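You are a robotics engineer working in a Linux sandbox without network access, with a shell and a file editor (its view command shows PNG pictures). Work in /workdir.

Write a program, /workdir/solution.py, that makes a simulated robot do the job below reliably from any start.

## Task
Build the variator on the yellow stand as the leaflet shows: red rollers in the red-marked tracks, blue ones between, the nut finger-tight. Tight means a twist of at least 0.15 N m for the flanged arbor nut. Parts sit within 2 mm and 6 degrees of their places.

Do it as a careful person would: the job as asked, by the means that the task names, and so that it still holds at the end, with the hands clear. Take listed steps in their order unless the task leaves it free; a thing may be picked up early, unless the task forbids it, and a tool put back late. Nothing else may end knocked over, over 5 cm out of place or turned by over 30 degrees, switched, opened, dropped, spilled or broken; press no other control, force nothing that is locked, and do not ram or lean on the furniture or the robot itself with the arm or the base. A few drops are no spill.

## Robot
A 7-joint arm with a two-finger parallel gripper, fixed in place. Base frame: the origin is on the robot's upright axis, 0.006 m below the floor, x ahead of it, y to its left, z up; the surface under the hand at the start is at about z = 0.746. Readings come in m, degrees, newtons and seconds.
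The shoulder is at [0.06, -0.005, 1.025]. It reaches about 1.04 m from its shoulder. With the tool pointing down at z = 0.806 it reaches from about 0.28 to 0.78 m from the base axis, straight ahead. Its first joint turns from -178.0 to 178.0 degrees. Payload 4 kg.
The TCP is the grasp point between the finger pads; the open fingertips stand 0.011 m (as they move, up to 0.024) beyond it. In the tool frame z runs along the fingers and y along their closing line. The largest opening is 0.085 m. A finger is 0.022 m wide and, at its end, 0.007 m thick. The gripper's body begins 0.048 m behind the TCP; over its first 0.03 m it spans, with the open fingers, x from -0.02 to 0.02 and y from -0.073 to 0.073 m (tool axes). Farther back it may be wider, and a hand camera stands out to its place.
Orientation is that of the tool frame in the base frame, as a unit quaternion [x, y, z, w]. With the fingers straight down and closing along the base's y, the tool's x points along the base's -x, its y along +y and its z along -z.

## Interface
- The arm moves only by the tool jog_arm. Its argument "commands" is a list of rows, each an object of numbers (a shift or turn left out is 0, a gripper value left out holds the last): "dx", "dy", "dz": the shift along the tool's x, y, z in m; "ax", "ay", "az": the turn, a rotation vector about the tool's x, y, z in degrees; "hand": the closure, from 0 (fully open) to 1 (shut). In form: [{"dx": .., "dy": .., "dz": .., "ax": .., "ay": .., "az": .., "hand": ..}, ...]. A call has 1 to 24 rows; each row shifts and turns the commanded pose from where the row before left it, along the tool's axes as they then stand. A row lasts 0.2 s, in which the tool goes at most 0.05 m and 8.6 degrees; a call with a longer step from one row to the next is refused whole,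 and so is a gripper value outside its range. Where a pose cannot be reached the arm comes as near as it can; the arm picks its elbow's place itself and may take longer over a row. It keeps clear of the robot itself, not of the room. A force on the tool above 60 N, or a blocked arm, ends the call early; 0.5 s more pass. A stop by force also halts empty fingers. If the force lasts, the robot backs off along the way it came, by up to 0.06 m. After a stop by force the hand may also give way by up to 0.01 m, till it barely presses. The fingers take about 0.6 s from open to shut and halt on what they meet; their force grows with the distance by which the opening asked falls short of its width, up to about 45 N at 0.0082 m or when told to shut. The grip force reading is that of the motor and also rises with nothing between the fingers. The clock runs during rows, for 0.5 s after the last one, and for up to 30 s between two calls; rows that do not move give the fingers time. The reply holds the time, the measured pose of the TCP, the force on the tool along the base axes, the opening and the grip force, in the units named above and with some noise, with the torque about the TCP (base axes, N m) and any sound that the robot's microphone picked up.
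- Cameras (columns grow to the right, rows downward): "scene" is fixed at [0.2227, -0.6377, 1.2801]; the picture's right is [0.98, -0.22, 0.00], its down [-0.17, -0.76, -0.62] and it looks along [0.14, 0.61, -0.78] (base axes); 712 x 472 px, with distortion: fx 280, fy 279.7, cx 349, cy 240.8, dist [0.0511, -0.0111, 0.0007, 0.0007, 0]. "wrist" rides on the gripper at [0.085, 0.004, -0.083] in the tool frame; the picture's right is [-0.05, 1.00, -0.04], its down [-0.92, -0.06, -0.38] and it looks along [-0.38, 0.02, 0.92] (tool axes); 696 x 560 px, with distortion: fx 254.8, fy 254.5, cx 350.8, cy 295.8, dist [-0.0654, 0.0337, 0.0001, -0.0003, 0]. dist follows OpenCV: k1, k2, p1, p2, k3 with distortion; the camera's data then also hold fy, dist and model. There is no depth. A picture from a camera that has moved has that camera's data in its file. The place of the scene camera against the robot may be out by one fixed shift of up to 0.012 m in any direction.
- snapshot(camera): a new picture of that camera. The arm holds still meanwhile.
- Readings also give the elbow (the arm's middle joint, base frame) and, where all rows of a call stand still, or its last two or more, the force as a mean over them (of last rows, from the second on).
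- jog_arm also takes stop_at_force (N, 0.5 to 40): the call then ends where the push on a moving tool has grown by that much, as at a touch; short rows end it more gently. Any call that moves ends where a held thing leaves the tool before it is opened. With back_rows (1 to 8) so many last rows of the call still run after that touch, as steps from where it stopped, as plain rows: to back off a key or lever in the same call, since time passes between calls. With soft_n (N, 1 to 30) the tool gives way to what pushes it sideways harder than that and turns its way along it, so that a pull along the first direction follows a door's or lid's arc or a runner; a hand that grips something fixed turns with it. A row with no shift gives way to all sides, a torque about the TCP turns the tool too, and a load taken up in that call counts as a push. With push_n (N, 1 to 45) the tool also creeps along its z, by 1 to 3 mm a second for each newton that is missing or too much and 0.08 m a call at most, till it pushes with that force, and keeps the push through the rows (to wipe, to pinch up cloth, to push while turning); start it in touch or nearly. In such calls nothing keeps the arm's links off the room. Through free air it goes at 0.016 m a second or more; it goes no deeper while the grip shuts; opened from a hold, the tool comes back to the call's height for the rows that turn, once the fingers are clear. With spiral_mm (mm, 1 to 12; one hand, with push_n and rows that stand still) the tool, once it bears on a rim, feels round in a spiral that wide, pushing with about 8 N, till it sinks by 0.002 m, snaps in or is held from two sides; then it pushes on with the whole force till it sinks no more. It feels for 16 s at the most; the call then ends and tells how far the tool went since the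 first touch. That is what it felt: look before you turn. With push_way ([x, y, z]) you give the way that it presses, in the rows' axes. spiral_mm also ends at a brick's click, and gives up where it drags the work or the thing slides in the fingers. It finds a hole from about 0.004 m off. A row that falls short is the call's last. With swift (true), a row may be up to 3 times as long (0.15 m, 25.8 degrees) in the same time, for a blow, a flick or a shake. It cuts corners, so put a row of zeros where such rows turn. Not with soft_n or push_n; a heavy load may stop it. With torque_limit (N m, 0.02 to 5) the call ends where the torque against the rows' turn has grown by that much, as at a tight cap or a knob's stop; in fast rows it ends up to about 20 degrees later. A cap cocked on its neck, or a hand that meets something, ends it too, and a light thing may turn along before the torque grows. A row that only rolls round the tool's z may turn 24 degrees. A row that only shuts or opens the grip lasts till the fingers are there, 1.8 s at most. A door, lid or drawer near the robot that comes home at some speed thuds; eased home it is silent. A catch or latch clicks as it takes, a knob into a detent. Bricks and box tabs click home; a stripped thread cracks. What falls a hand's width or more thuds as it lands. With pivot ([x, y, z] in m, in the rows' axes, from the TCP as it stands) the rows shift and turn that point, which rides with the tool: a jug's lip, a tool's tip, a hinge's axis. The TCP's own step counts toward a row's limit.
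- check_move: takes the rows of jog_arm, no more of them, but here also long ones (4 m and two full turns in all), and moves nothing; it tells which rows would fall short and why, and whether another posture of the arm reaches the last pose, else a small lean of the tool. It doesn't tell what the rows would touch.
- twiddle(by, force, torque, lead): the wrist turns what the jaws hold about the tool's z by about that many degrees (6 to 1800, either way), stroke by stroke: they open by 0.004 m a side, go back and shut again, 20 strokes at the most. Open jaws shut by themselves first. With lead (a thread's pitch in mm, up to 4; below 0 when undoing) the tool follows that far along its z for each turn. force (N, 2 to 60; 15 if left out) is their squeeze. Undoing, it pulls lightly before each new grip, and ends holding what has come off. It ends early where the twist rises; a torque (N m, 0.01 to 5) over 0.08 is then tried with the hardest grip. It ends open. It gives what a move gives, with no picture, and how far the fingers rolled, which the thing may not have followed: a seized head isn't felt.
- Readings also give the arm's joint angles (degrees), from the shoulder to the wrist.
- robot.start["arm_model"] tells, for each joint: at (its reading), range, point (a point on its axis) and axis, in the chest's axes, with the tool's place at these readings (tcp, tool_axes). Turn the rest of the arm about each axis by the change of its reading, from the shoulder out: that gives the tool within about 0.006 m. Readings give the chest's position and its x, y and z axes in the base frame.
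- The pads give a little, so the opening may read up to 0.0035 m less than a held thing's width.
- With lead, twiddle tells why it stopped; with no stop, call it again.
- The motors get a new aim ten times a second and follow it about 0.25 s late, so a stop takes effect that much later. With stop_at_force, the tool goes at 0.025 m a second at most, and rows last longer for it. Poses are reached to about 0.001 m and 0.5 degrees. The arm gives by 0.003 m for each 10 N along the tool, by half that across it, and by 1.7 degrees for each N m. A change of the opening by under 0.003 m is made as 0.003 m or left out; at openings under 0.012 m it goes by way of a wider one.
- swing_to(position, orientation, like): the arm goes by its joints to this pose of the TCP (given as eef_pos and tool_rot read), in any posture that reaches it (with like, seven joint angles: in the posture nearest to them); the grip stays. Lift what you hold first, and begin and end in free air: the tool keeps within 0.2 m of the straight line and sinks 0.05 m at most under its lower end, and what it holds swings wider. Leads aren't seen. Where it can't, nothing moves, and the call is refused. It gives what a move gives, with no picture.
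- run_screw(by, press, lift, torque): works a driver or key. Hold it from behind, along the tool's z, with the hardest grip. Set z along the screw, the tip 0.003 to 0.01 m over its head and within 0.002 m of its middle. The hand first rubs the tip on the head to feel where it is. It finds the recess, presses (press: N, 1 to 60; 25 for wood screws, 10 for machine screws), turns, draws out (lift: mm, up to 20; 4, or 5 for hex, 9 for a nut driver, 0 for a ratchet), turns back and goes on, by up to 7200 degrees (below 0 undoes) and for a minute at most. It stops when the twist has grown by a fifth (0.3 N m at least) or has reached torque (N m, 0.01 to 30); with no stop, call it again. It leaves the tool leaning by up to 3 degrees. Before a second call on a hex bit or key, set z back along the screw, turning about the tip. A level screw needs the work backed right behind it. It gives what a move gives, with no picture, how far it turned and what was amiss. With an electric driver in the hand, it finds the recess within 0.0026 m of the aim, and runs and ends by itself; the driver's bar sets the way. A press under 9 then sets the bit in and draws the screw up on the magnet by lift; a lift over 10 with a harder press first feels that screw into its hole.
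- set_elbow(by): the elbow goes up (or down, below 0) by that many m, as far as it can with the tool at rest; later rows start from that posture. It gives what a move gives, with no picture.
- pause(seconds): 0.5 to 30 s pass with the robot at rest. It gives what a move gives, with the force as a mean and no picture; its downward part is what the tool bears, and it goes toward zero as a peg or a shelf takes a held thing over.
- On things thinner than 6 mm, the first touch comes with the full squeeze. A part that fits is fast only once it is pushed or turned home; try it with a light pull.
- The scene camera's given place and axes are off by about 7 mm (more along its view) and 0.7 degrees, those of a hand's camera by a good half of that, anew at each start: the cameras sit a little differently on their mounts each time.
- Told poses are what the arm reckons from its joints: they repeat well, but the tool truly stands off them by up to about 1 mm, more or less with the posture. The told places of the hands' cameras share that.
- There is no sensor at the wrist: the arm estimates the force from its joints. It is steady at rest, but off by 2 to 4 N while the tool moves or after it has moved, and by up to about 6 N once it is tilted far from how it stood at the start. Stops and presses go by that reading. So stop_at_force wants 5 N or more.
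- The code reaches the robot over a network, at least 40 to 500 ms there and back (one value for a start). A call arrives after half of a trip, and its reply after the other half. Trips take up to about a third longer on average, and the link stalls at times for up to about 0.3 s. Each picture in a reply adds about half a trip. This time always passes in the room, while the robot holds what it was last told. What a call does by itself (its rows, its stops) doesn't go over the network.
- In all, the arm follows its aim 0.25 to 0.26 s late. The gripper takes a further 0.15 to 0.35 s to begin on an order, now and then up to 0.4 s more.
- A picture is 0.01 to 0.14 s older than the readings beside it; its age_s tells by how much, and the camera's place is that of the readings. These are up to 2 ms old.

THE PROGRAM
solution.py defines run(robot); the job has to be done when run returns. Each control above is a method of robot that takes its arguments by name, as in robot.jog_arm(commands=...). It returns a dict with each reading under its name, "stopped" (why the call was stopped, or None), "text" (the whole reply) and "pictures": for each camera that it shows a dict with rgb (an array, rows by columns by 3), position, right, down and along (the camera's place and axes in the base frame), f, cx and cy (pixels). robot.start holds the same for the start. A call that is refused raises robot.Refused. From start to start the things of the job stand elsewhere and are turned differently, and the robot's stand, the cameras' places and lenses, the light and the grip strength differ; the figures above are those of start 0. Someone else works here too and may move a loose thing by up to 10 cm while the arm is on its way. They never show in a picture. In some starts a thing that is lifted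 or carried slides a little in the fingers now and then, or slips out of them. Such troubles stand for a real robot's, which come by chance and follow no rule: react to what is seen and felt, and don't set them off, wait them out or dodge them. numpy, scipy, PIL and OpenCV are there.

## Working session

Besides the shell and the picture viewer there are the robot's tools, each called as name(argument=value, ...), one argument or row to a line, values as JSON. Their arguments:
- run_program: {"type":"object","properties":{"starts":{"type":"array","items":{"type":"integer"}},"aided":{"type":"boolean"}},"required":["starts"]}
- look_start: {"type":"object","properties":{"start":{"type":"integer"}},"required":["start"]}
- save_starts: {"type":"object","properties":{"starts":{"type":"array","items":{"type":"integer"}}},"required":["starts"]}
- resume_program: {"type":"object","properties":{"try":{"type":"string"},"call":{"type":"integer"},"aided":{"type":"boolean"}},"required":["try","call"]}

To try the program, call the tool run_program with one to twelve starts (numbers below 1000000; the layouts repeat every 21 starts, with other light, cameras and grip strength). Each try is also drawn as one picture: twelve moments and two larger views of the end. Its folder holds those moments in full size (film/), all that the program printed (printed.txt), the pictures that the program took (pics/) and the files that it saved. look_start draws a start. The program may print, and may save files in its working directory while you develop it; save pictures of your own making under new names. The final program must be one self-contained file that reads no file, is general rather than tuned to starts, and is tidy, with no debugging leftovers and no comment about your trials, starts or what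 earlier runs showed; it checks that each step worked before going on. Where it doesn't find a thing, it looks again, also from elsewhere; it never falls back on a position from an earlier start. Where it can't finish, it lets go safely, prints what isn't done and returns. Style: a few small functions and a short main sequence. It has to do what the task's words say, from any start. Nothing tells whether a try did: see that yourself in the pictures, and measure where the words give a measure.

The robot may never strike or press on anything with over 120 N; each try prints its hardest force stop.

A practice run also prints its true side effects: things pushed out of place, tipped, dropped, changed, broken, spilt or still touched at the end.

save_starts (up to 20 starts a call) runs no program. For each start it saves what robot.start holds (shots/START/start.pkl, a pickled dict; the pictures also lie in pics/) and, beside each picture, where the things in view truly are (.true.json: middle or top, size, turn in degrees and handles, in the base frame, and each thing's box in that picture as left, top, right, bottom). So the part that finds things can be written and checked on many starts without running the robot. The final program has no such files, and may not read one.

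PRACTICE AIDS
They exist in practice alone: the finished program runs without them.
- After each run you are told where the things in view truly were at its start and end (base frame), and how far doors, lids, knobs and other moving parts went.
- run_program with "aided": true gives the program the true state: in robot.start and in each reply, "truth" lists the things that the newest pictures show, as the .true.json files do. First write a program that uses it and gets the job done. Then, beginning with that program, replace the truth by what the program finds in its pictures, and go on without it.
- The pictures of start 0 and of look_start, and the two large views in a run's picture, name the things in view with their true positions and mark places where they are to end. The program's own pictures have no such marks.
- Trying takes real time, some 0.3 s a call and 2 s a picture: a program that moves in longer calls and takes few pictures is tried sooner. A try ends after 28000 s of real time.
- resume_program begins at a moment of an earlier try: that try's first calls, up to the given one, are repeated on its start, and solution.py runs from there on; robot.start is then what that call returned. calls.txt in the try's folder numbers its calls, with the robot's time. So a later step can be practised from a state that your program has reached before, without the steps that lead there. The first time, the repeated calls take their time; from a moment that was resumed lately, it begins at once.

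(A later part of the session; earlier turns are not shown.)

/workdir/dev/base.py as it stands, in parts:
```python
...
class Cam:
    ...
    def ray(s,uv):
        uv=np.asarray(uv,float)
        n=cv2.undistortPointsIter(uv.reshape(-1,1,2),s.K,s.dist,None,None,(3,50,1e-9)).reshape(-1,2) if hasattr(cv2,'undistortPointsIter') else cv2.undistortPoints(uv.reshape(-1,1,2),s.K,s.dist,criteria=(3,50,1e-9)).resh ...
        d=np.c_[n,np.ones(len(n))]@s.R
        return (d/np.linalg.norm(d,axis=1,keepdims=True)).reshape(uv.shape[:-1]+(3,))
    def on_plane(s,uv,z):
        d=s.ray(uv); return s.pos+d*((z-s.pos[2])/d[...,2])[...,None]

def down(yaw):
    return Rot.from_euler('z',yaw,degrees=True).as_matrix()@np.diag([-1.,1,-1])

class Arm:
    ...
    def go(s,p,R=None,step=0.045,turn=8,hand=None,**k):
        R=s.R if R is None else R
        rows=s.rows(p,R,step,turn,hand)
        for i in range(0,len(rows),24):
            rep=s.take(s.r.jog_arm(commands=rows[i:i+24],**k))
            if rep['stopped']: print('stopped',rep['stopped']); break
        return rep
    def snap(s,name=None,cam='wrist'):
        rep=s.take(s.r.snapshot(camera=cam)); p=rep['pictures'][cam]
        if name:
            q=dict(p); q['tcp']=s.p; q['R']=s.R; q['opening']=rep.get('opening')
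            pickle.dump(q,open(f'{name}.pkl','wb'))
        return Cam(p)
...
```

run_program(
  starts=[0],
)

```text
start 0: the program ran to its end; ended at 14 s after 14 calls; force stops 0; side effects: none; picture: runs/003_start0/film.png
truly, at the start (base frame, m): finned drive face middle [0.611, -0.162, 0.768], turned -175.0 degrees; brass shim middle [0.211, -0.428, 0.764], turned 21.0 degrees; long sliding boss middle [0.407, -0.141, 0.773], turned 40.0 degrees; movable drive face middle [0.461, -0.207, 0.773], turned -179.0 degrees; red weight roller middle [0.345, -0.541, 0.764], turned -105.0 degrees; blue weight roller middle [0.272, -0.587, 0.763], turned -134.0 degrees; red weight roller middle [0.308, -0.576, 0.763], turned 38.0 degrees; blue weight roller middle [0.268, -0.54, 0.763], turned -131.0 degrees; red weight roller middle [0.314, -0.509, 0.763], turned -40.0 degrees; blue weight roller middle [0.27, -0.493, 0.763], turned 38.0 degrees; notched ramp plate middle [0.52, -0.064, 0.77], turned -29.0 degrees; slide guide middle [0.091, -0.489, 0.753], turned 83.0 degrees; slide guide middle [0.205, -0.504, 0.761], turned 156.0 degrees; slide guide middle [0.229, -0.562, 0.761], turned 139.0 degrees; short spacer collar middle [0.185, -0.462, 0.76], turned 17.0 degrees; arbor washer middle [0.124, -0.529, 0.764], turned -117.0 degrees
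truly, at the end (base frame, m): finned drive face middle [0.611, -0.162, 0.768], turned -175.0 degrees; brass shim middle [0.211, -0.428, 0.764], turned 21.0 degrees; long sliding boss middle [0.407, -0.141, 0.773], turned 40.0 degrees; movable drive face middle [0.461, -0.207, 0.773], turned -179.0 degrees; red weight roller middle [0.345, -0.541, 0.764], turned -105.0 degrees; blue weight roller middle [0.272, -0.587, 0.763], turned -134.0 degrees; red weight roller middle [0.308, -0.576, 0.763], turned 38.0 degrees; blue weight roller middle [0.268, -0.54, 0.763], turned -131.0 degrees; red weight roller middle [0.314, -0.509, 0.763], turned -40.0 degrees; blue weight roller middle [0.27, -0.493, 0.763], turned 38.0 degrees; notched ramp plate middle [0.52, -0.064, 0.77], turned -29.0 degrees; slide guide middle [0.091, -0.489, 0.753], turned 83.0 degrees; slide guide middle [0.205, -0.504, 0.761], turned 156.0 degrees; slide guide middle [0.229, -0.562, 0.761], turned 139.0 degrees; short spacer collar middle [0.185, -0.462, 0.76], turned 17.0 degrees; arbor washer middle [0.124, -0.529, 0.764], turned -117.0 degrees
ce: 0.0
joint angles: [-37.8, 51.7, 40.6, 41.4, -47.7, 63.3, -149.3]
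elbow: [0.3191, -0.2101, 1.282]
joints allow a turn about the tool's z of: [30.0, -350.0]
chest position: [0.0, -0.0002, 1.0249]
chest axes: [[1.0, 0.0, 0.0], [0.0, 1.0, 0.0], [0.0, 0.0, 1.0]]
time: 8.9
eef_pos: [0.6836, -0.4838, 1.0496]
tool_rot: [0.294, 0.907, -0.095, 0.286]
contact_force: [0.7, -0.6, 0.1]
moment: [-0.07, 0.13, 0.19]
opening: 0.0852
finger_force: 0.1
joint angles: [-21.7, 48.8, 45.6, 49.7, -44.9, 58.3, -157.7]
elbow: [0.3539, -0.1251, 1.2992]
joints allow a turn about the tool's z of: [20.0, -360.0]
chest position: [0.0, -0.0001, 1.0249]
chest axes: [[1.0, 0.0001, 0.0], [-0.0001, 1.0, 0.0], [0.0, 0.0, 1.0]]
time: 9.9
eef_pos: [0.6409, -0.4557, 0.9764]
tool_rot: [0.295, 0.907, -0.091, 0.288]
contact_force: [0.2, -1.9, 0.0]
moment: [0.13, -0.13, 0.27]
opening: 0.0852
finger_force: 0.0
joint angles: [-18.0, 43.9, 41.2, 73.5, -48.9, 41.9, -145.2]
elbow: [0.338, -0.0969, 1.3249]
joints allow a turn about the tool's z of: [40.0, -360.0]
chest position: [0.0, -0.0002, 1.0249]
chest axes: [[1.0, 0.0, 0.0], [0.0, 1.0, 0.0], [0.0, 0.0, 1.0]]
time: 11.9
eef_pos: [0.5669, -0.5589, 0.976]
tool_rot: [0.295, 0.908, -0.092, 0.284]
contact_force: [0.7, -2.2, 0.8]
moment: [0.17, 0.01, 0.31]
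opening: 0.0852
finger_force: 0.2
joint angles: [-33.6, 45.9, 37.3, 67.5, -51.9, 47.5, -134.3]
elbow: [0.3097, -0.1739, 1.315]
joints allow a turn about the tool's z of: [40.0, -360.0]
chest position: [0.0, -0.0002, 1.0249]
chest axes: [[1.0, 0.0, 0.0], [0.0, 1.0, 0.0], [0.0, 0.0, 1.0]]
time: 14.1
eef_pos: [0.4885, -0.6662, 0.9764]
tool_rot: [0.292, 0.908, -0.093, 0.286]
contact_force: [-0.1, -0.9, 0.6]
moment: [0.1, 0.09, 0.09]
opening: 0.0852
finger_force: 0.1
joint angles: [-49.9, 52.2, 34.8, 53.0, -54.1, 56.7, -128.4]
elbow: [0.2711, -0.2601, 1.28]
joints allow a turn about the tool's z of: [50.0, -350.0]
chest position: [0.0, -0.0002, 1.0249]
chest axes: [[1.0, 0.0, 0.0], [0.0, 1.0, 0.0], [0.0, 0.0, 1.0]]
{'stopped': None, 'time': 14.1, 'eef_pos': [0.4885, -0.6662, 0.9764], 'tool_rot': [0.292, 0.908, -0.093, 0.286], 'contact_force': [-0.1, -0.9, 0.6], 'moment': [0.1, 0.09, 0.09], 'opening': 0.0852, 'finger_force': 0.1, 'joint angles': [-49.9, 52.2, 34.8, 53.0, -54.1, 56.7, -128.4], 'elbow': [0.2711, -0.2601, 1.28], "joints allow a turn about the tool's z of": [50.0, -350.0], 'chest position': [0.0, -0.0002, 1.0249], 'chest axes': [[1.0, 0.0, 0.0], [0.0, 1.0, 0.0], [0.0, 0.0, 1.0]]} dict_keys([])
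```

```bash
cd /workdir && ls -R runs/003_start0 | head -60; cat runs/003_start0/calls.txt | cut -c1-200 | head -5; python3 -c "
import pickle,cv2
for i in range(7):
    p=pickle.load(open(f'runs/003_start0/leaf{i}.pkl','rb'))
    im=p['rgb'][::-1,::-1,::-1]
    cv2.imwrite(f'tmp/leaf{i}.png',cv2.resize(im,None,fx=2,fy=2,interpolation=cv2.INTER_CUBIC))
"
```

```text
runs/003_start0:
calls.txt
film
film.png
leaf0.pkl
leaf1.pkl
leaf2.pkl
leaf3.pkl
leaf4.pkl
leaf5.pkl
leaf6.pkl
pics
printed.txt
solution.py

runs/003_start0/film:
00_0s.png
01_0s.png
02_5s.png
03_5s.png
04_5s.png
05_5s.png
06_12s.png
07_12s.png
08_12s.png
09_12s.png
10_14s.png
11_14s.png

runs/003_start0/pics:
000_scene.json
000_scene.png
000_wrist.json
000_wrist.png
002_wrist.json
002_wrist.png
005_wrist.json
005_wrist.png
007_wrist.json
007_wrist.png
009_wrist.json
009_wrist.png
011_wrist.json
011_wrist.png
014_wrist.json
014_wrist.png
016_wrist.json
016_wrist.png
1 2.9 s jog_arm
2 3.0 s snapshot
3 5.4 s jog_arm
4 5.5 s snapshot
5 7.5 s jog_arm
```

View /workdir/tmp/leaf0.png

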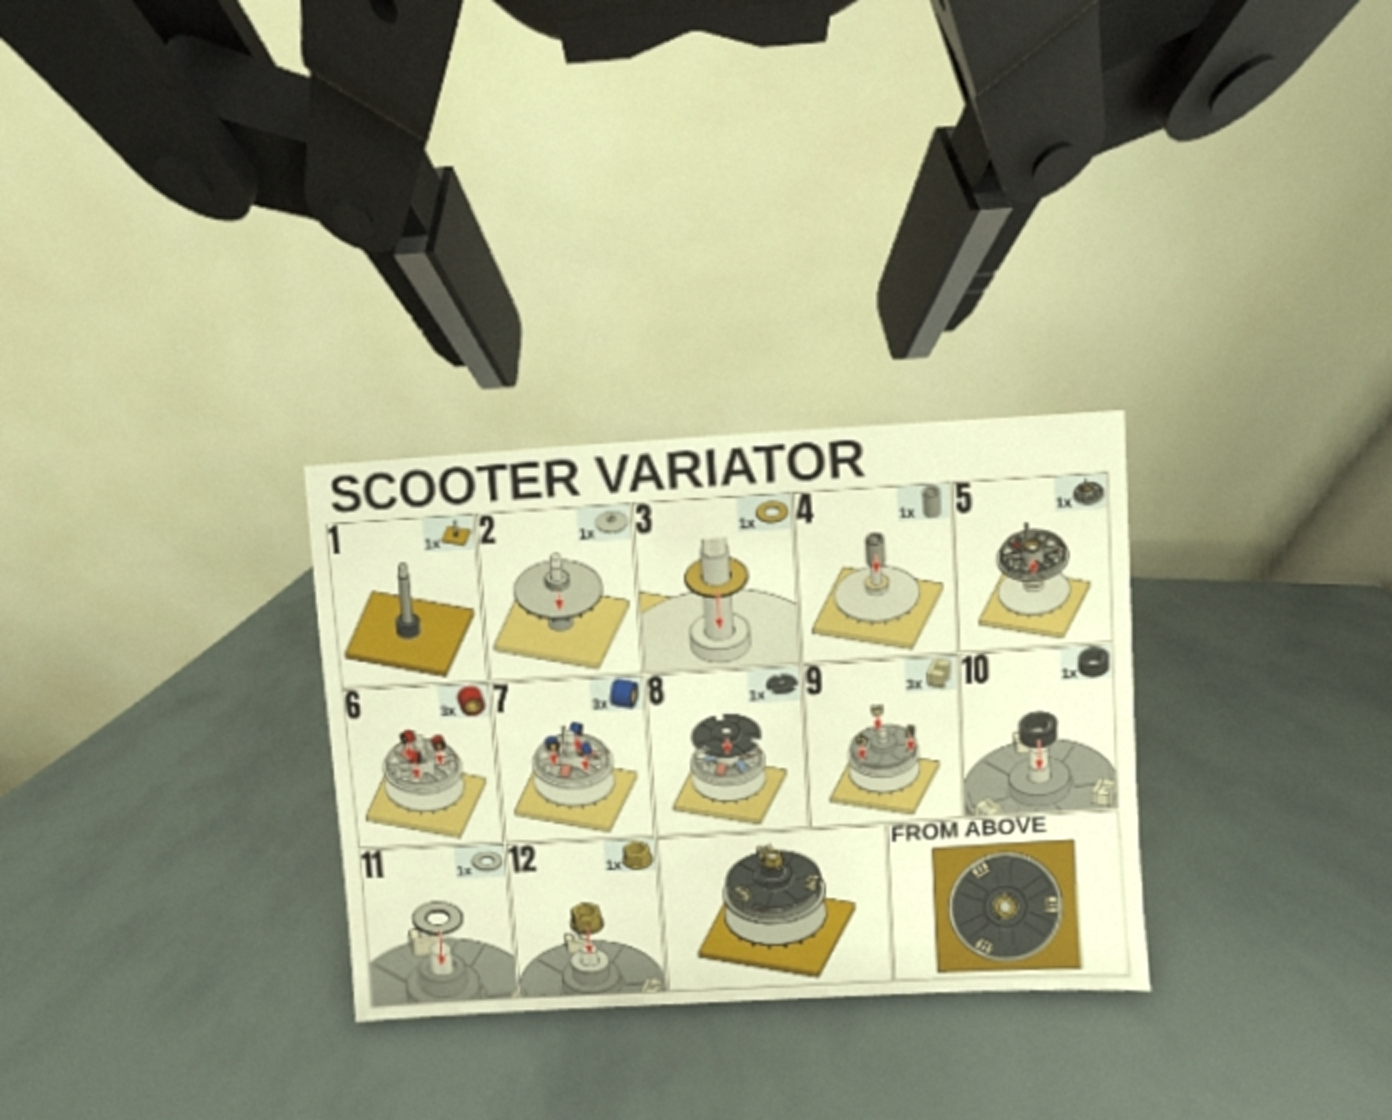

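```bash
cd /workdir && cat > tmp/t.py <<'E'
import sys; sys.path.insert(0,'dev')
from base import *
c=Cam(pickle.load(open('runs/003_start0/leaf0.pkl','rb')))
px=np.array([[305,465],[1124,410],[1151,991],[356,1022]])/2
px=np.array([695,559])-px
b=c.on_plane(px[2:],0.752); print(b, np.linalg.norm(b[0]-b[1]))
# top corners: perpendicular to the bottom edge
e=(b[0]-b[1]);e/=np.linalg.norm(e)
for i,j in((0,1),(1,0)):
    d=c.ray(px[i]); t=((b[j]-c.pos)@e)/(d@e); print(c.pos+t*d)
E
python3 tmp/t.py
```

```text
[[ 0.3796 -0.6872  0.752 ]
 [ 0.6254 -0.3461  0.752 ]] 0.42045297967581996
[ 0.7484 -0.4348  1.0121]
[ 0.5025 -0.7758  1.0119]
```

View /workdir/tmp/leaf5.png

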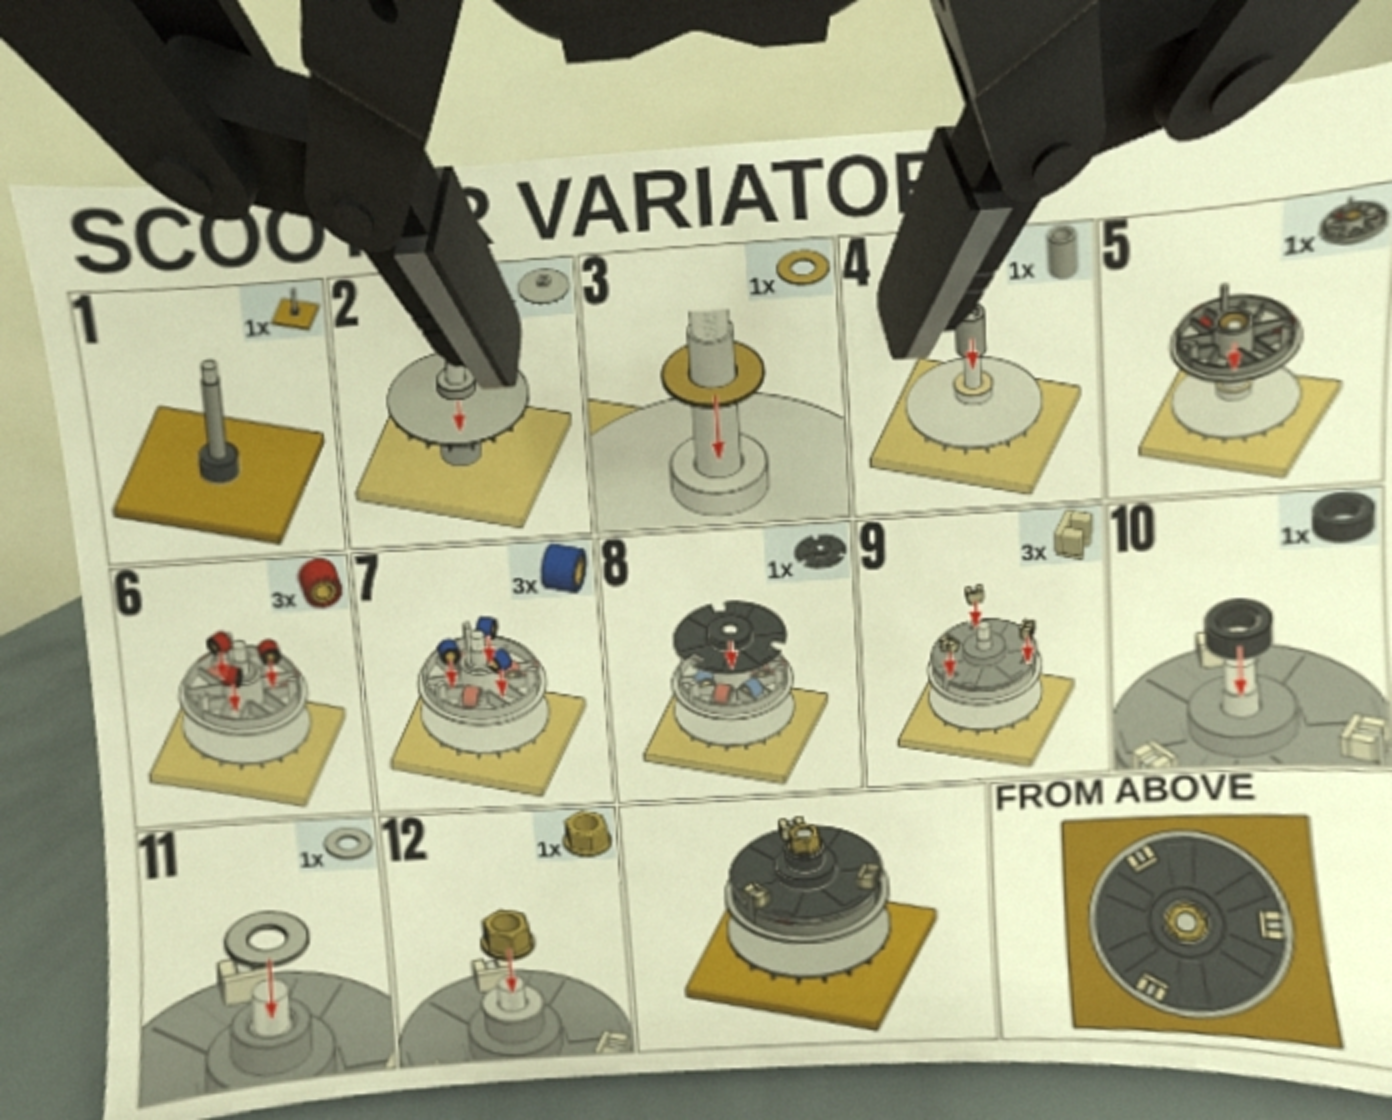

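```bash
cd /workdir && cat > tmp/t.py <<'E'
import sys; sys.path.insert(0,'dev')
from base import *
import json
d=pickle.load(open('shots/6/start.pkl','rb'))
w=Cam(d['pictures']['wrist'])
print(w.on_plane([[131,152],[221,253],[154,305],[64,220]],0.751))
print(w.on_plane([[0,245],[150,370]],0.745))
for t in json.load(open('shots/6/pics/000_scene.true.json'))['things']: print(t)
E
python3 tmp/t.py
```

```text
[[ 0.3053 -0.4877  0.751 ]
 [ 0.4143 -0.4004  0.751 ]
 [ 0.4979 -0.499   0.751 ]
 [ 0.3877 -0.5891  0.751 ]]
[[ 0.4304 -0.7014  0.745 ]
 [ 0.6232 -0.5349  0.745 ]]
{'name': 'finned drive face', 'centre': [0.695, -0.235, 0.766], 'size': [0.111, 0.111, 0.029], 'yaw': 87.0, 'tilt': 0, 'foot_top_z': [0.751, 0.78], 'box': [149, 298, 196, 322]}
{'name': 'brass shim', 'centre': [0.202, -0.533, 0.761], 'size': [0.032, 0.032, 0.001], 'yaw': -129.0, 'tilt': 0, 'foot_top_z': [0.76, 0.762], 'box': [343, 259, 352, 263]}
{'name': 'long sliding boss', 'centre': [0.427, -0.203, 0.771], 'size': [0.024, 0.024, 0.039], 'yaw': -169.0, 'tilt': 0, 'foot_top_z': [0.751, 0.79], 'box': [263, 300, 273, 317]}
{'name': 'movable drive face', 'centre': [0.456, -0.316, 0.771], 'size': [0.111, 0.111, 0.039], 'yaw': -4.0, 'tilt': 0, 'foot_top_z': [0.751, 0.79], 'box': [247, 277, 284, 301]}
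{'name': 'red weight roller', 'centre': [0.352, -0.647, 0.76], 'size': [0.017, 0.014, 0.017], 'yaw': -105.0, 'tilt': 0, 'foot_top_z': [0.751, 0.769]}
{'name': 'blue weight roller', 'centre': [0.28, -0.597, 0.76], 'size': [0.017, 0.014, 0.017], 'yaw': 51.0, 'tilt': 0, 'foot_top_z': [0.751, 0.769], 'box': [324, 252, 330, 258]}
{'name': 'red weight roller', 'centre': [0.132, -0.579, 0.76], 'size': [0.017, 0.014, 0.017], 'yaw': -108.0, 'tilt': 0, 'foot_top_z': [0.751, 0.769], 'box': [363, 254, 368, 259]}
{'name': 'blue weight roller', 'centre': [0.294, -0.668, 0.76], 'size': [0.017, 0.014, 0.017], 'yaw': -133.0, 'tilt': 0, 'foot_top_z': [0.751, 0.769], 'box': [322, 246, 327, 251]}
{'name': 'red weight roller', 'centre': [0.311, -0.763, 0.749], 'size': [0.017, 0.014, 0.017], 'yaw': 140.0, 'tilt': 90, 'foot_top_z': [0.742, 0.756]}
{'name': 'blue weight roller', 'centre': [0.235, -0.684, 0.76], 'size': [0.017, 0.014, 0.017], 'yaw': -128.0, 'tilt': 0, 'foot_top_z': [0.751, 0.769], 'box': [337, 245, 341, 249]}
{'name': 'notched ramp plate', 'centre': [0.539, -0.145, 0.768], 'size': [0.102, 0.102, 0.013], 'yaw': -9.0, 'tilt': 0, 'foot_top_z': [0.761, 0.774], 'box': [197, 313, 241, 339]}
{'name': 'slide guide', 'centre': [0.254, -0.662, 0.758], 'size': [0.011, 0.016, 0.014], 'yaw': 33.0, 'tilt': 0, 'foot_top_z': [0.751, 0.765]}
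{'name': 'slide guide', 'centre': [0.175, -0.578, 0.758], 'size': [0.011, 0.016, 0.014], 'yaw': 55.0, 'tilt': 0, 'foot_top_z': [0.751, 0.765]}
{'name': 'slide guide', 'centre': [0.189, -0.503, 0.758], 'size': [0.011, 0.016, 0.014], 'yaw': 13.0, 'tilt': 0, 'foot_top_z': [0.751, 0.765], 'box': [349, 263, 353, 268]}
{'name': 'short spacer collar', 'centre': [0.243, -0.735, 0.757], 'size': [0.026, 0.026, 0.012], 'yaw': -101.0, 'tilt': 0, 'foot_top_z': [0.751, 0.763], 'box': [334, 241, 341, 245]}
{'name': 'flanged arbor nut', 'centre': [0.172, -0.621, 0.758], 'size': [0.024, 0.024, 0.013], 'yaw': -108.0, 'tilt': 0, 'foot_top_z': [0.751, 0.764], 'box': [352, 251, 358, 256]}
```

```bash
cd /workdir && cat > dev/ex1.py <<'E'
def view(a,name,target,dist,yaw,off,beta):
    # off: ray angle from vertical (toward yaw dir); beta: ray angle from tool z toward tool +x
    n=np.array([np.cos(np.radians(yaw)),np.sin(np.radians(yaw)),0]); e=np.array([-n[1],n[0],0])
    R=Rot.from_rotvec(-(off+beta)*e,degrees=True).as_matrix()@down(yaw)
    ray=n*np.sin(np.radians(off))-np.array([0,0,np.cos(np.radians(off))])
    p=np.array(target)-ray*dist-R@a.cam_t
    a.go([a.p[0],a.p[1],max(a.p[2],0.93)])
    a.go([p[0],p[1],max(p[2],0.93)],R)
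    r=a.go(p,R)
    print(name,p,a.p-p,r['joint angles'])
    a.snap(name)
def run(robot):
    a=Arm(robot)
    T=dict(mdf=[0.456,-0.316,0.775],nrp=[0.539,-0.145,0.768],fdf=[0.695,-0.235,0.766],lsb=[0.427,-0.203,0.771],
      sg=[0.189,-0.503,0.758],nut=[0.172,-0.621,0.758],rol=[0.28,-0.597,0.76])
    view(a,'mdf_top',T['mdf'],0.095,-45,0,20)
    view(a,'mdf_a',T['mdf'],0.10,-45,30,5)
    view(a,'mdf_b',T['mdf'],0.10,0,50,0)
    view(a,'mdf_c',T['mdf'],0.11,-35,68,-5)
    view(a,'nrp_top',T['nrp'],0.09,-20,0,20)
    view(a,'nrp_a',T['nrp'],0.10,0,55,0)
    view(a,'fdf_a',T['fdf'],0.12,-10,68,-5)
    view(a,'fdf_top',T['fdf'],0.11,-10,0,15)
    view(a,'lsb_a',T['lsb'],0.08,40,45,15)
    view(a,'arb_a',[0.401,-0.494,0.81],0.13,-45,60,5)
    view(a,'arb_b',[0.401,-0.494,0.85],0.07,-45,30,15)
    view(a,'sg_top',T['sg'],0.085,-70,0,20)
    view(a,'sg_a',T['sg'],0.06,-70,35,15)
    view(a,'sg_b',T['sg'],0.06,-140,35,15)
    view(a,'sg_c',T['sg'],0.06,0,35,15)
    view(a,'nut_a',T['nut'],0.06,-100,35,15)
    view(a,'rol_a',T['rol'],0.06,-80,35,15)
E
cat dev/base.py dev/ex1.py > solution.py
```

```text
(no output)
```

run_program(
  starts=[6],
)

```text
start 6: the program ran to its end; ended at 96 s after 68 calls; force stops 0; side effects: none; picture: runs/004_start6/film.png
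truly, at the start (base frame, m): finned drive face middle [0.695, -0.235, 0.766], turned 87.0 degrees; brass shim middle [0.202, -0.533, 0.761], turned -129.0 degrees; long sliding boss middle [0.427, -0.203, 0.771], turned -169.0 degrees; movable drive face middle [0.456, -0.316, 0.771], turned -4.0 degrees; red weight roller middle [0.352, -0.647, 0.76], turned -105.0 degrees; blue weight roller middle [0.28, -0.597, 0.76], turned 51.0 degrees; red weight roller middle [0.132, -0.579, 0.76], turned -108.0 degrees; blue weight roller middle [0.294, -0.668, 0.76], turned -133.0 degrees; red weight roller middle [0.311, -0.763, 0.749], turned 140.0 degrees; blue weight roller middle [0.235, -0.684, 0.76], turned -128.0 degrees; notched ramp plate middle [0.539, -0.145, 0.768], turned -9.0 degrees; slide guide middle [0.254, -0.662, 0.758], turned 33.0 degrees; slide guide middle [0.175, -0.578, 0.758], turned 55.0 degrees; slide guide middle [0.189, -0.503, 0.758], turned 13.0 degrees; short spacer collar middle [0.243, -0.735, 0.757], turned -101.0 degrees; flanged arbor nut middle [0.172, -0.621, 0.758], turned -108.0 degrees
truly, at the end (base frame, m): finned drive face middle [0.695, -0.235, 0.766], turned 87.0 degrees; brass shim middle [0.202, -0.533, 0.761], turned -129.0 degrees; long sliding boss middle [0.427, -0.203, 0.771], turned -169.0 degrees; movable drive face middle [0.456, -0.316, 0.771], turned -4.0 degrees; red weight roller middle [0.352, -0.647, 0.76], turned -105.0 degrees; blue weight roller middle [0.28, -0.597, 0.76], turned 51.0 degrees; red weight roller middle [0.132, -0.579, 0.76], turned -108.0 degrees; blue weight roller middle [0.294, -0.668, 0.76], turned -133.0 degrees; red weight roller middle [0.311, -0.763, 0.749], turned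 140.0 degrees; blue weight roller middle [0.235, -0.684, 0.76], turned -128.0 degrees; notched ramp plate middle [0.539, -0.145, 0.768], turned -9.0 degrees; slide guide middle [0.254, -0.662, 0.758], turned 33.0 degrees; slide guide middle [0.189, -0.503, 0.758], turned 13.0 degrees; short spacer collar middle [0.243, -0.735, 0.757], turned -101.0 degrees; flanged arbor nut middle [0.172, -0.621, 0.758], turned -108.0 degrees; roller board middle [0.225, -0.646, 0.753], turned -128.0 degrees
mdf_top [ 0.5332 -0.3884  0.8203] [ 0.     -0.0001 -0.0001] [-22.5, 44.5, 26.0, 93.2, -34.0, 29.0, -158.9]
mdf_a [ 0.5043 -0.3596  0.841 ] [-0.0002 -0.0001 -0.0008] [-37.7, 35.3, -1.8, 115.6, -48.1, -8.1, -138.8]
mdf_b [ 0.4959 -0.3127  0.8491] [ 0.     -0.0007 -0.    ] [-96.3, 60.4, -60.3, 119.8, -31.3, -7.7, -80.9]
mdf_c [ 0.4655 -0.3186  0.852 ] [-0.0003 -0.0005 -0.0005] [-80.3, 71.0, -56.0, 143.8, -9.9, -80.8, -124.7]
nrp_top [ 0.6395 -0.178   0.8083] [ 0.0001 -0.0005  0.001 ] [-48.5, 59.9, -59.6, 92.9, -103.4, -50.3, -58.7]
nrp_a [ 0.5722 -0.1417  0.8453] [-0.0008  0.0008 -0.0008] [-73.6, 75.7, -72.7, 134.3, -26.3, -52.3, -92.9]
fdf_a [ 0.6956 -0.2317  0.8467] [ 0.0009 -0.0002 -0.0001] [-68.0, 83.1, -72.4, 112.5, -19.5, -49.4, -92.4]
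fdf_top [ 0.7951 -0.2493  0.8173] [-0.0004  0.0017 -0.0008] [-32.1, 77.8, -67.3, 33.1, -113.2, -73.6, -8.5]
lsb_a [ 0.4681 -0.1642  0.8575] [ 0.0013  0.0009 -0.0013] [-101.8, 100.7, -95.5, 115.5, -115.6, -47.7, 38.0]
arb_a [ 0.4015 -0.4898  0.9146] [ 0.     -0.0006 -0.0004] [-109.1, 96.4, -97.9, 128.3, -31.0, -71.3, -68.6]
arb_b [ 0.4613 -0.5495  0.9103] [-0.0009  0.0001 -0.0002] [-97.0, 83.7, -99.4, 99.4, -63.0, -68.7, -52.7]
sg_top [ 0.2283 -0.6013  0.7933] [-0.0012 -0.0006 -0.0003] [-110.7, 87.3, -94.8, 89.0, -77.6, -81.7, -49.3]
sg_a [ 0.2202 -0.579   0.817 ] [ 0.0001  0.0008 -0.0003] [-122.4, 94.8, -89.7, 121.4, -38.1, -75.4, -74.4]
sg_b [ 0.1283 -0.5583  0.817 ] [ 0.0002 -0.0005 -0.0005] [-91.2, 69.0, -58.2, 99.4, -76.6, -96.7, -144.5]
sg_c [ 0.271  -0.4997  0.817 ] [ 0.0014 -0.      0.0004] [-111.3, 57.4, -30.4, 94.6, -38.6, 42.2, -55.7]
nut_a [ 0.161  -0.7024  0.817 ] [0.0012 0.0002 0.0006] [-104.3, 68.1, -55.9, 96.8, -52.4, -61.2, -112.1]
rol_a [ 0.2975 -0.6772  0.819 ] [0.0007 0.0001 0.0001] [-99.1, 69.8, -59.5, 97.5, -48.4, -54.2, -103.3]
```

```bash
cd /workdir && cat > dev/show.py <<'E'
import sys,pickle,cv2,numpy as np
# usage: show.py out cols scale x0,y0,x1,y1 files...
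out,cols,sc,box=sys.argv[1],int(sys.argv[2]),float(sys.argv[3]),sys.argv[4]
ims=[]
for f in sys.argv[5:]:
    im=pickle.load(open(f,'rb'))['rgb'][:,:,::-1] if f.endswith('pkl') else cv2.imread(f)
    if box!='-':
        x0,y0,x1,y1=map(int,box.strip('r').split(',')); im=im[y0:y1,x0:x1]
    if box.endswith('r'): im=im[::-1,::-1]
    im=cv2.resize(im,None,fx=sc,fy=sc,interpolation=cv2.INTER_CUBIC if sc>1 else cv2.INTER_AREA)
    cv2.putText(im,f.split('/')[-1][:-4],(4,16),0,0.5,(0,0,255),1)
    ims.append(im)
H=max(i.shape[0] for i in ims);W=max(i.shape[1] for i in ims)
ims=[np.pad(i,((0,H-i.shape[0]),(0,W-i.shape[1]),(0,0))) for i in ims]
while len(ims)%cols: ims.append(np.zeros_like(ims[0]))
cv2.imwrite(out,np.vstack([np.hstack(ims[i:i+cols]) for i in range(0,len(ims),cols)]))
E
D=runs/004_start6; python3 dev/show.py tmp/a.png 2 1.6 120,0,580,400r $D/mdf_top.pkl $D/mdf_a.pkl $D/mdf_b.pkl $D/mdf_c.pkl
```

```text
(no output)
```

View /workdir/tmp/a.png

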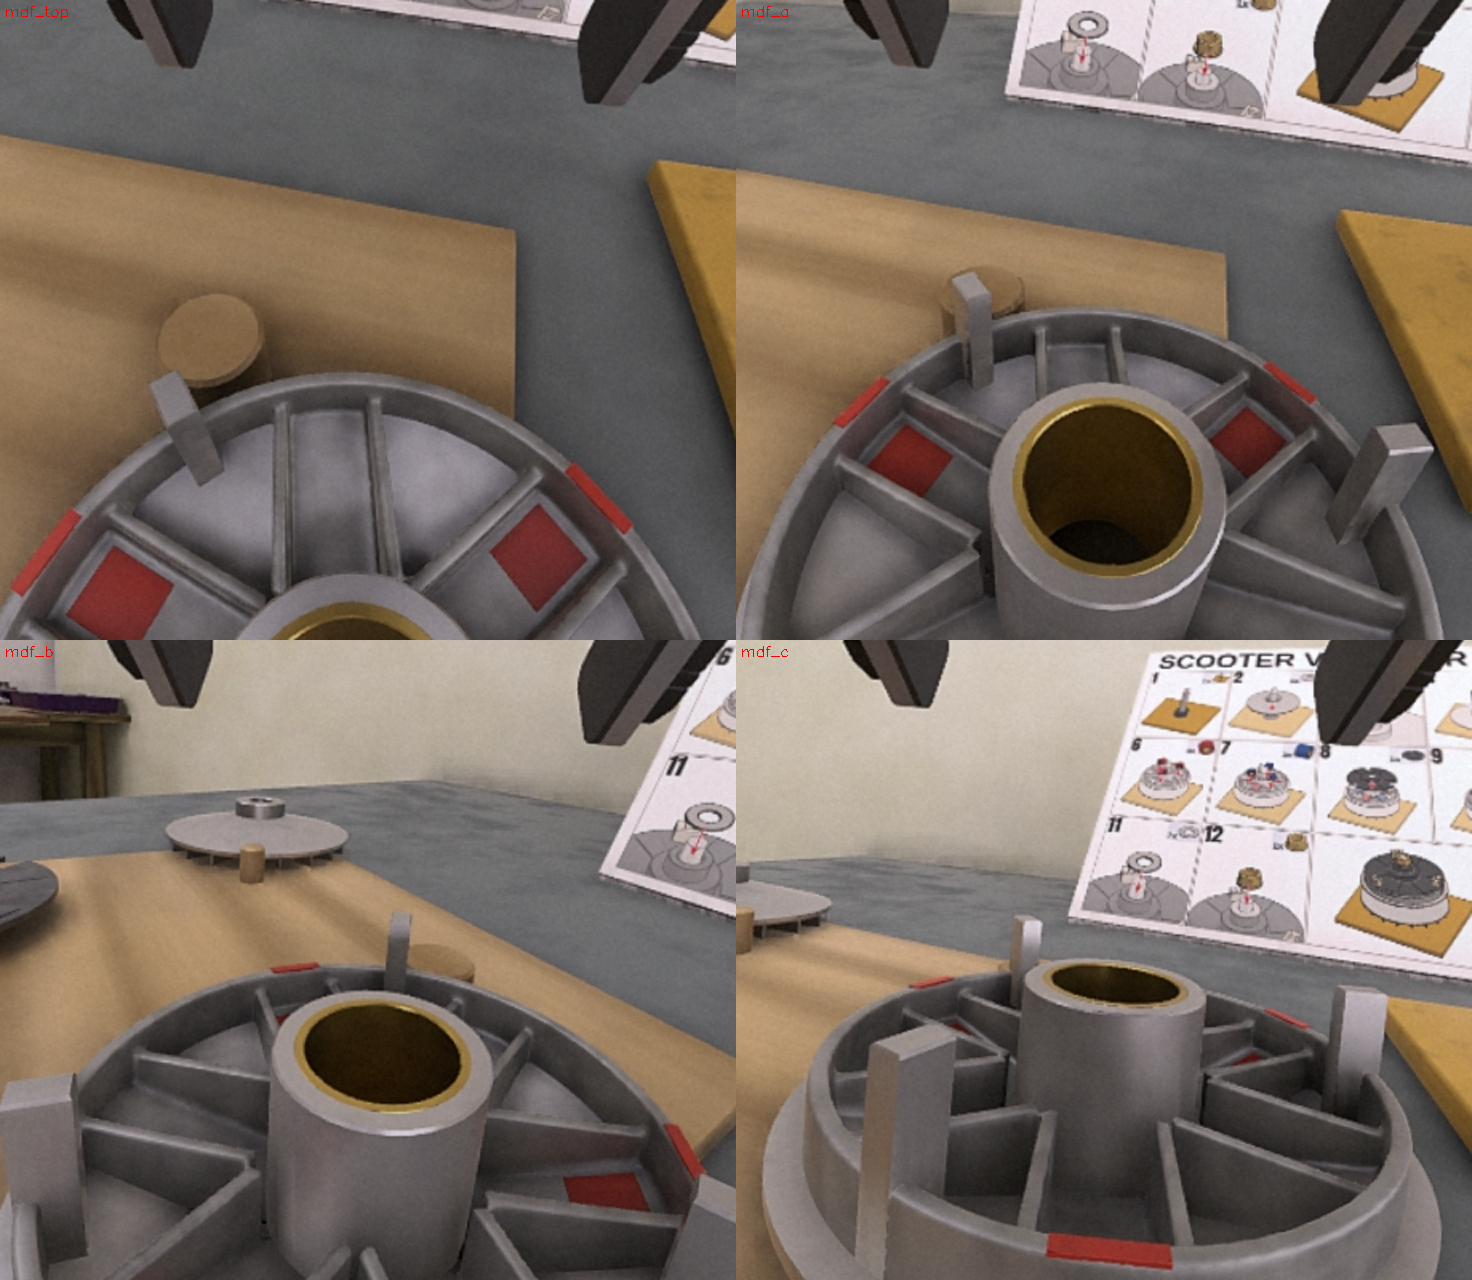

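```bash
cd /workdir && D=runs/004_start6; python3 dev/show.py tmp/a.png 3 1.1 110,0,590,330r $D/nrp_top.pkl $D/nrp_a.pkl $D/fdf_a.pkl $D/fdf_top.pkl $D/lsb_a.pkl $D/arb_a.pkl;  python3 dev/show.py tmp/b.png 3 1.9 220,0,480,220r $D/arb_b.pkl $D/sg_top.pkl $D/sg_a.pkl $D/sg_b.pkl $D/sg_c.pkl $D/nut_a.pkl $D/rol_a.pkl
```

```text
(no output)
```

View /workdir/tmp/a.png

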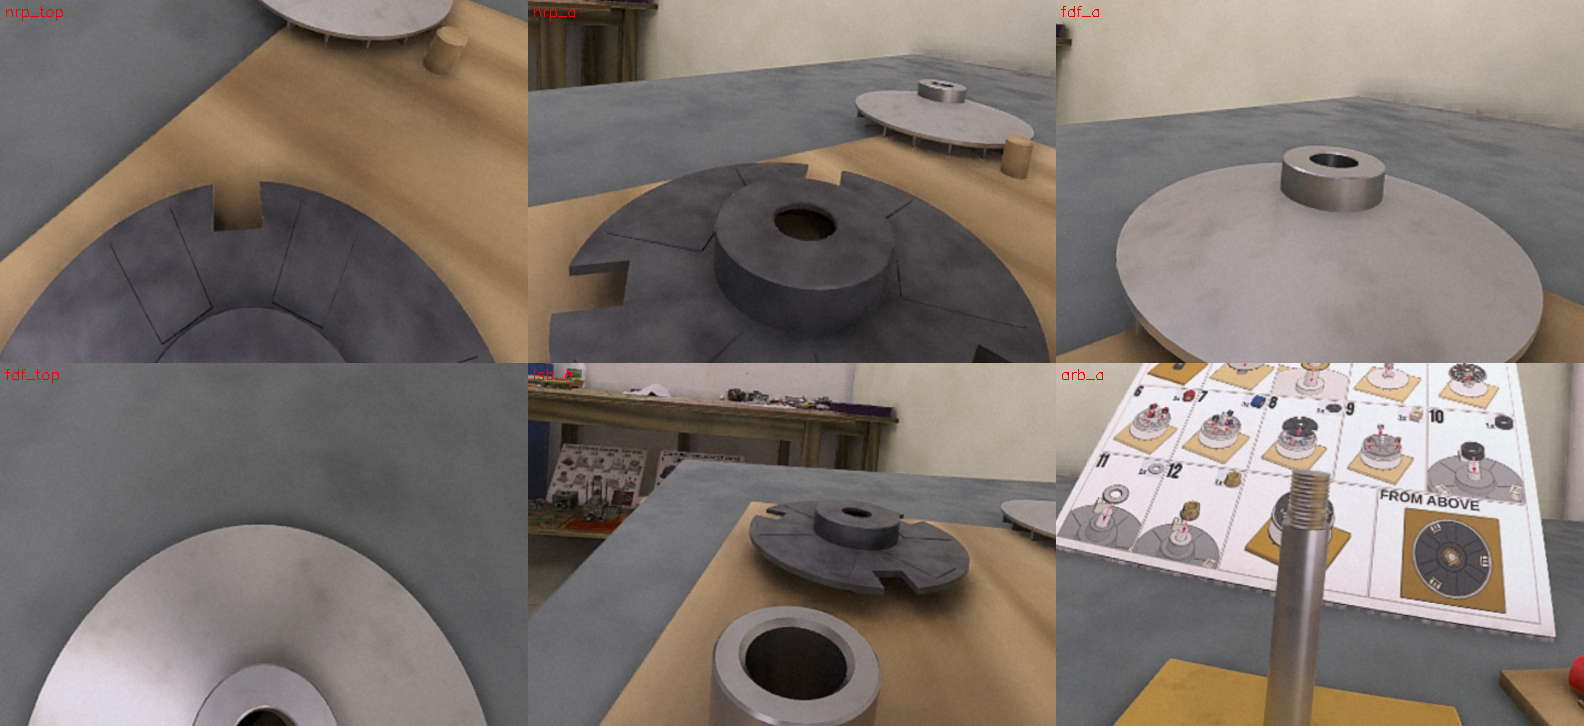

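View /workdir/tmp/b.png

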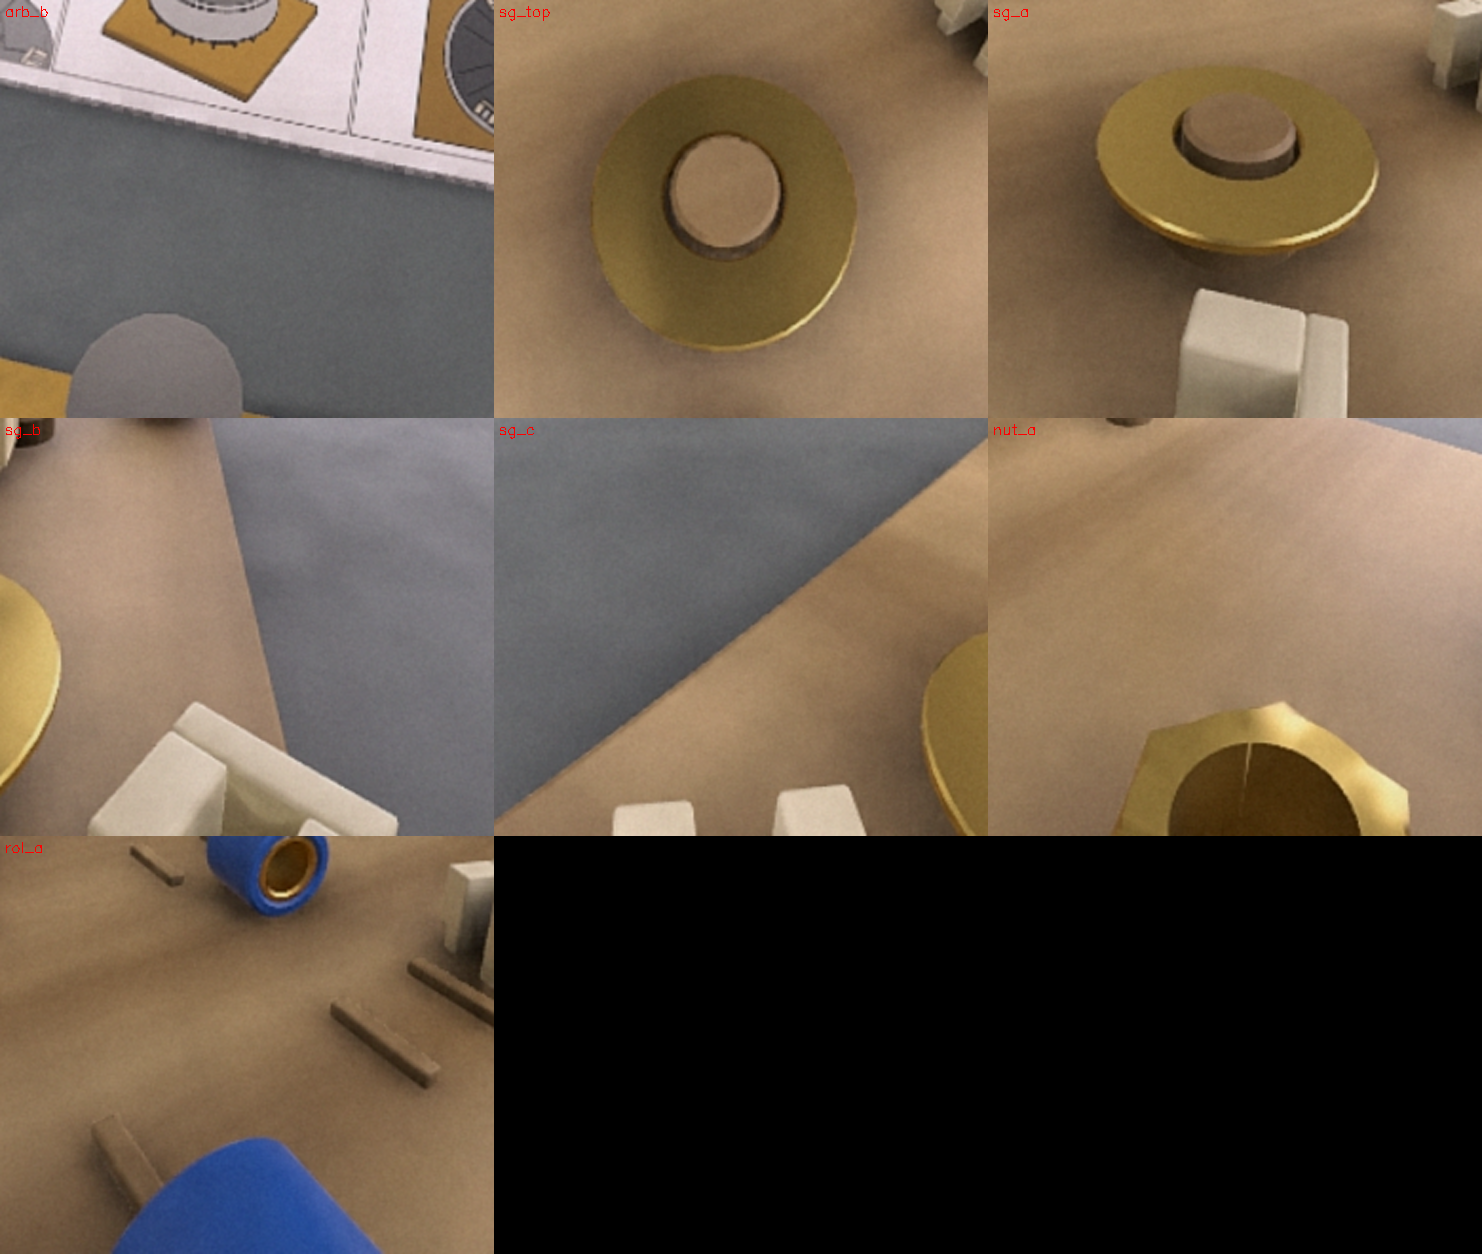

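```bash
cd /workdir && python3 - <<'E'
s=open('dev/ex1.py').read()
s=s[:s.index("    view(a,'mdf_top'")]+'''
    view(a,'sg_top',T['sg'],0.105,-70,0,6)
    view(a,'sg_a',T['sg'],0.06,-70,45,2)
    view(a,'sg_b',T['sg'],0.06,-140,45,2)
    view(a,'sg_c',T['sg'],0.06,0,45,2)
    view(a,'sg_d',T['sg'],0.07,-77,62,0)
    view(a,'sg_e',T['sg'],0.07,-167,50,0)
    view(a,'nut_a',T['nut'],0.07,-100,55,2)
    view(a,'rol_a',T['rol'],0.07,-60,50,2)
    view(a,'col_a',[0.243,-0.735,0.757],0.07,-80,50,2)
    view(a,'arb_b',[0.401,-0.494,0.85],0.07,-45,50,0)
    view(a,'arb_a',[0.401,-0.494,0.82],0.14,-45,65,-15)
    view(a,'mdf_top',T['mdf'],0.20,-45,0,-5)
    view(a,'nrp_top',T['nrp'],0.20,-20,0,-5)
'''
open('dev/ex1.py','w').write(s)
E
cat dev/base.py dev/ex1.py > solution.py
```

```text
(no output)
```

run_program(
  starts=[6],
)

```text
start 6: the program ran to its end; ended at 71 s after 52 calls; force stops 0; side effects: none; picture: runs/005_start6/film.png
truly, at the start (base frame, m): finned drive face middle [0.695, -0.235, 0.766], turned 87.0 degrees; brass shim middle [0.202, -0.533, 0.761], turned -129.0 degrees; long sliding boss middle [0.427, -0.203, 0.771], turned -169.0 degrees; movable drive face middle [0.456, -0.316, 0.771], turned -4.0 degrees; red weight roller middle [0.352, -0.647, 0.76], turned -105.0 degrees; blue weight roller middle [0.28, -0.597, 0.76], turned 51.0 degrees; red weight roller middle [0.132, -0.579, 0.76], turned -108.0 degrees; blue weight roller middle [0.294, -0.668, 0.76], turned -133.0 degrees; red weight roller middle [0.311, -0.763, 0.749], turned 140.0 degrees; blue weight roller middle [0.235, -0.684, 0.76], turned -128.0 degrees; notched ramp plate middle [0.539, -0.145, 0.768], turned -9.0 degrees; slide guide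 middle [0.254, -0.662, 0.758], turned 33.0 degrees; slide guide middle [0.175, -0.578, 0.758], turned 55.0 degrees; slide guide middle [0.189, -0.503, 0.758], turned 13.0 degrees; short spacer collar middle [0.243, -0.735, 0.757], turned -101.0 degrees; flanged arbor nut middle [0.172, -0.621, 0.758], turned -108.0 degrees
truly, at the end (base frame, m): finned drive face middle [0.695, -0.235, 0.766], turned 87.0 degrees; brass shim middle [0.202, -0.533, 0.761], turned -129.0 degrees; long sliding boss middle [0.427, -0.203, 0.771], turned -169.0 degrees; movable drive face middle [0.456, -0.316, 0.771], turned -4.0 degrees; blue weight roller middle [0.28, -0.597, 0.76], turned 51.0 degrees; red weight roller middle [0.132, -0.579, 0.76], turned -108.0 degrees; blue weight roller middle [0.294, -0.668, 0.76], turned -133.0 degrees; blue weight roller middle [0.235, -0.684, 0.76], turned -128.0 degrees; notched ramp plate middle [0.539, -0.145, 0.768], turned -9.0 degrees; slide guide middle [0.189, -0.503, 0.758], turned 13.0 degrees; short spacer collar middle [0.243, -0.735, 0.757], turned -101.0 degrees; flanged arbor nut middle [0.172, -0.621, 0.758], turned -108.0 degrees; pulley board middle [0.533, -0.237, 0.757], turned -142.0 degrees; variator arbor middle [0.404, -0.488, 0.802], turned -139.0 degrees
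sg_top [ 0.2231 -0.587   0.7892] [ 0.0003  0.0011 -0.0003] [-61.7, 52.5, 24.7, 77.5, -26.6, 49.4, -156.7]
sg_a [ 0.2176 -0.5718  0.8042] [0.0006 0.0007 0.0004] [-104.3, 53.4, -38.4, 121.1, -22.9, -37.8, -133.2]
sg_b [ 0.1342 -0.5534  0.8042] [-0.0011  0.0003 -0.0004] [-66.0, 51.9, -11.3, 100.1, -101.7, -57.1, -144.0]
sg_c [ 0.2634 -0.4997  0.8042] [ 0.      0.0003 -0.0004] [-123.8, 69.3, -56.9, 94.6, 8.4, 34.0, -93.6]
sg_d [ 0.2035 -0.551   0.8247] [ 0.0002 -0.0001  0.0002] [-107.5, 66.9, -46.7, 133.2, -13.3, -75.6, -135.7]
sg_e [ 0.1285 -0.5204  0.8128] [-0.0008 -0.      0.0002] [-78.2, 65.1, -39.9, 82.2, -104.2, -94.5, -152.7]
nut_a [ 0.1654 -0.6778  0.8221] [-0.0001 -0.0007 -0.    ] [-96.8, 62.2, -41.7, 105.1, -44.3, -62.0, -132.7]
rol_a [ 0.3141 -0.6494  0.8189] [-0.0004  0.0005  0.0005] [-105.0, 65.7, -52.8, 103.4, -32.0, -33.1, -105.9]
col_a [ 0.2571 -0.7959  0.8159] [-0.0007 -0.0011  0.0009] [-90.4, 64.6, -31.5, 76.5, -56.5, -24.5, -105.4]
arb_b [ 0.4478 -0.5361  0.9048] [ 0.0007  0.0002 -0.0001] [-91.5, 49.2, -51.1, 107.8, -46.8, -23.7, -102.6]
arb_a [ 0.396  -0.4843  0.889 ] [ 0.0008 -0.0005  0.001 ] [-100.1, 49.6, -57.5, 120.9, -38.0, -31.2, -109.0]
mdf_top [ 0.5113 -0.3666  0.8852] [-0.0003 -0.0005 -0.0001] [-64.2, 66.8, -74.1, 60.9, -120.9, -92.5, -38.1]
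nrp_top [ 0.6105 -0.1675  0.8782] [ 0.0014  0.001  -0.0008] [-42.8, 67.5, -75.3, 63.0, -119.8, -91.9, -37.1]
```

```bash
cd /workdir && D=runs/005_start6; python3 dev/show.py tmp/b.png 4 1.9 220,10,420,230r $D/sg_top.pkl $D/sg_a.pkl $D/sg_b.pkl $D/sg_c.pkl $D/sg_d.pkl $D/sg_e.pkl $D/nut_a.pkl $D/rol_a.pkl $D/col_a.pkl $D/arb_b.pkl;  python3 dev/show.py tmp/a.png 3 2.2 200,20,440,300r $D/mdf_top.pkl $D/nrp_top.pkl $D/arb_a.pkl
```

```text
(no output)
```

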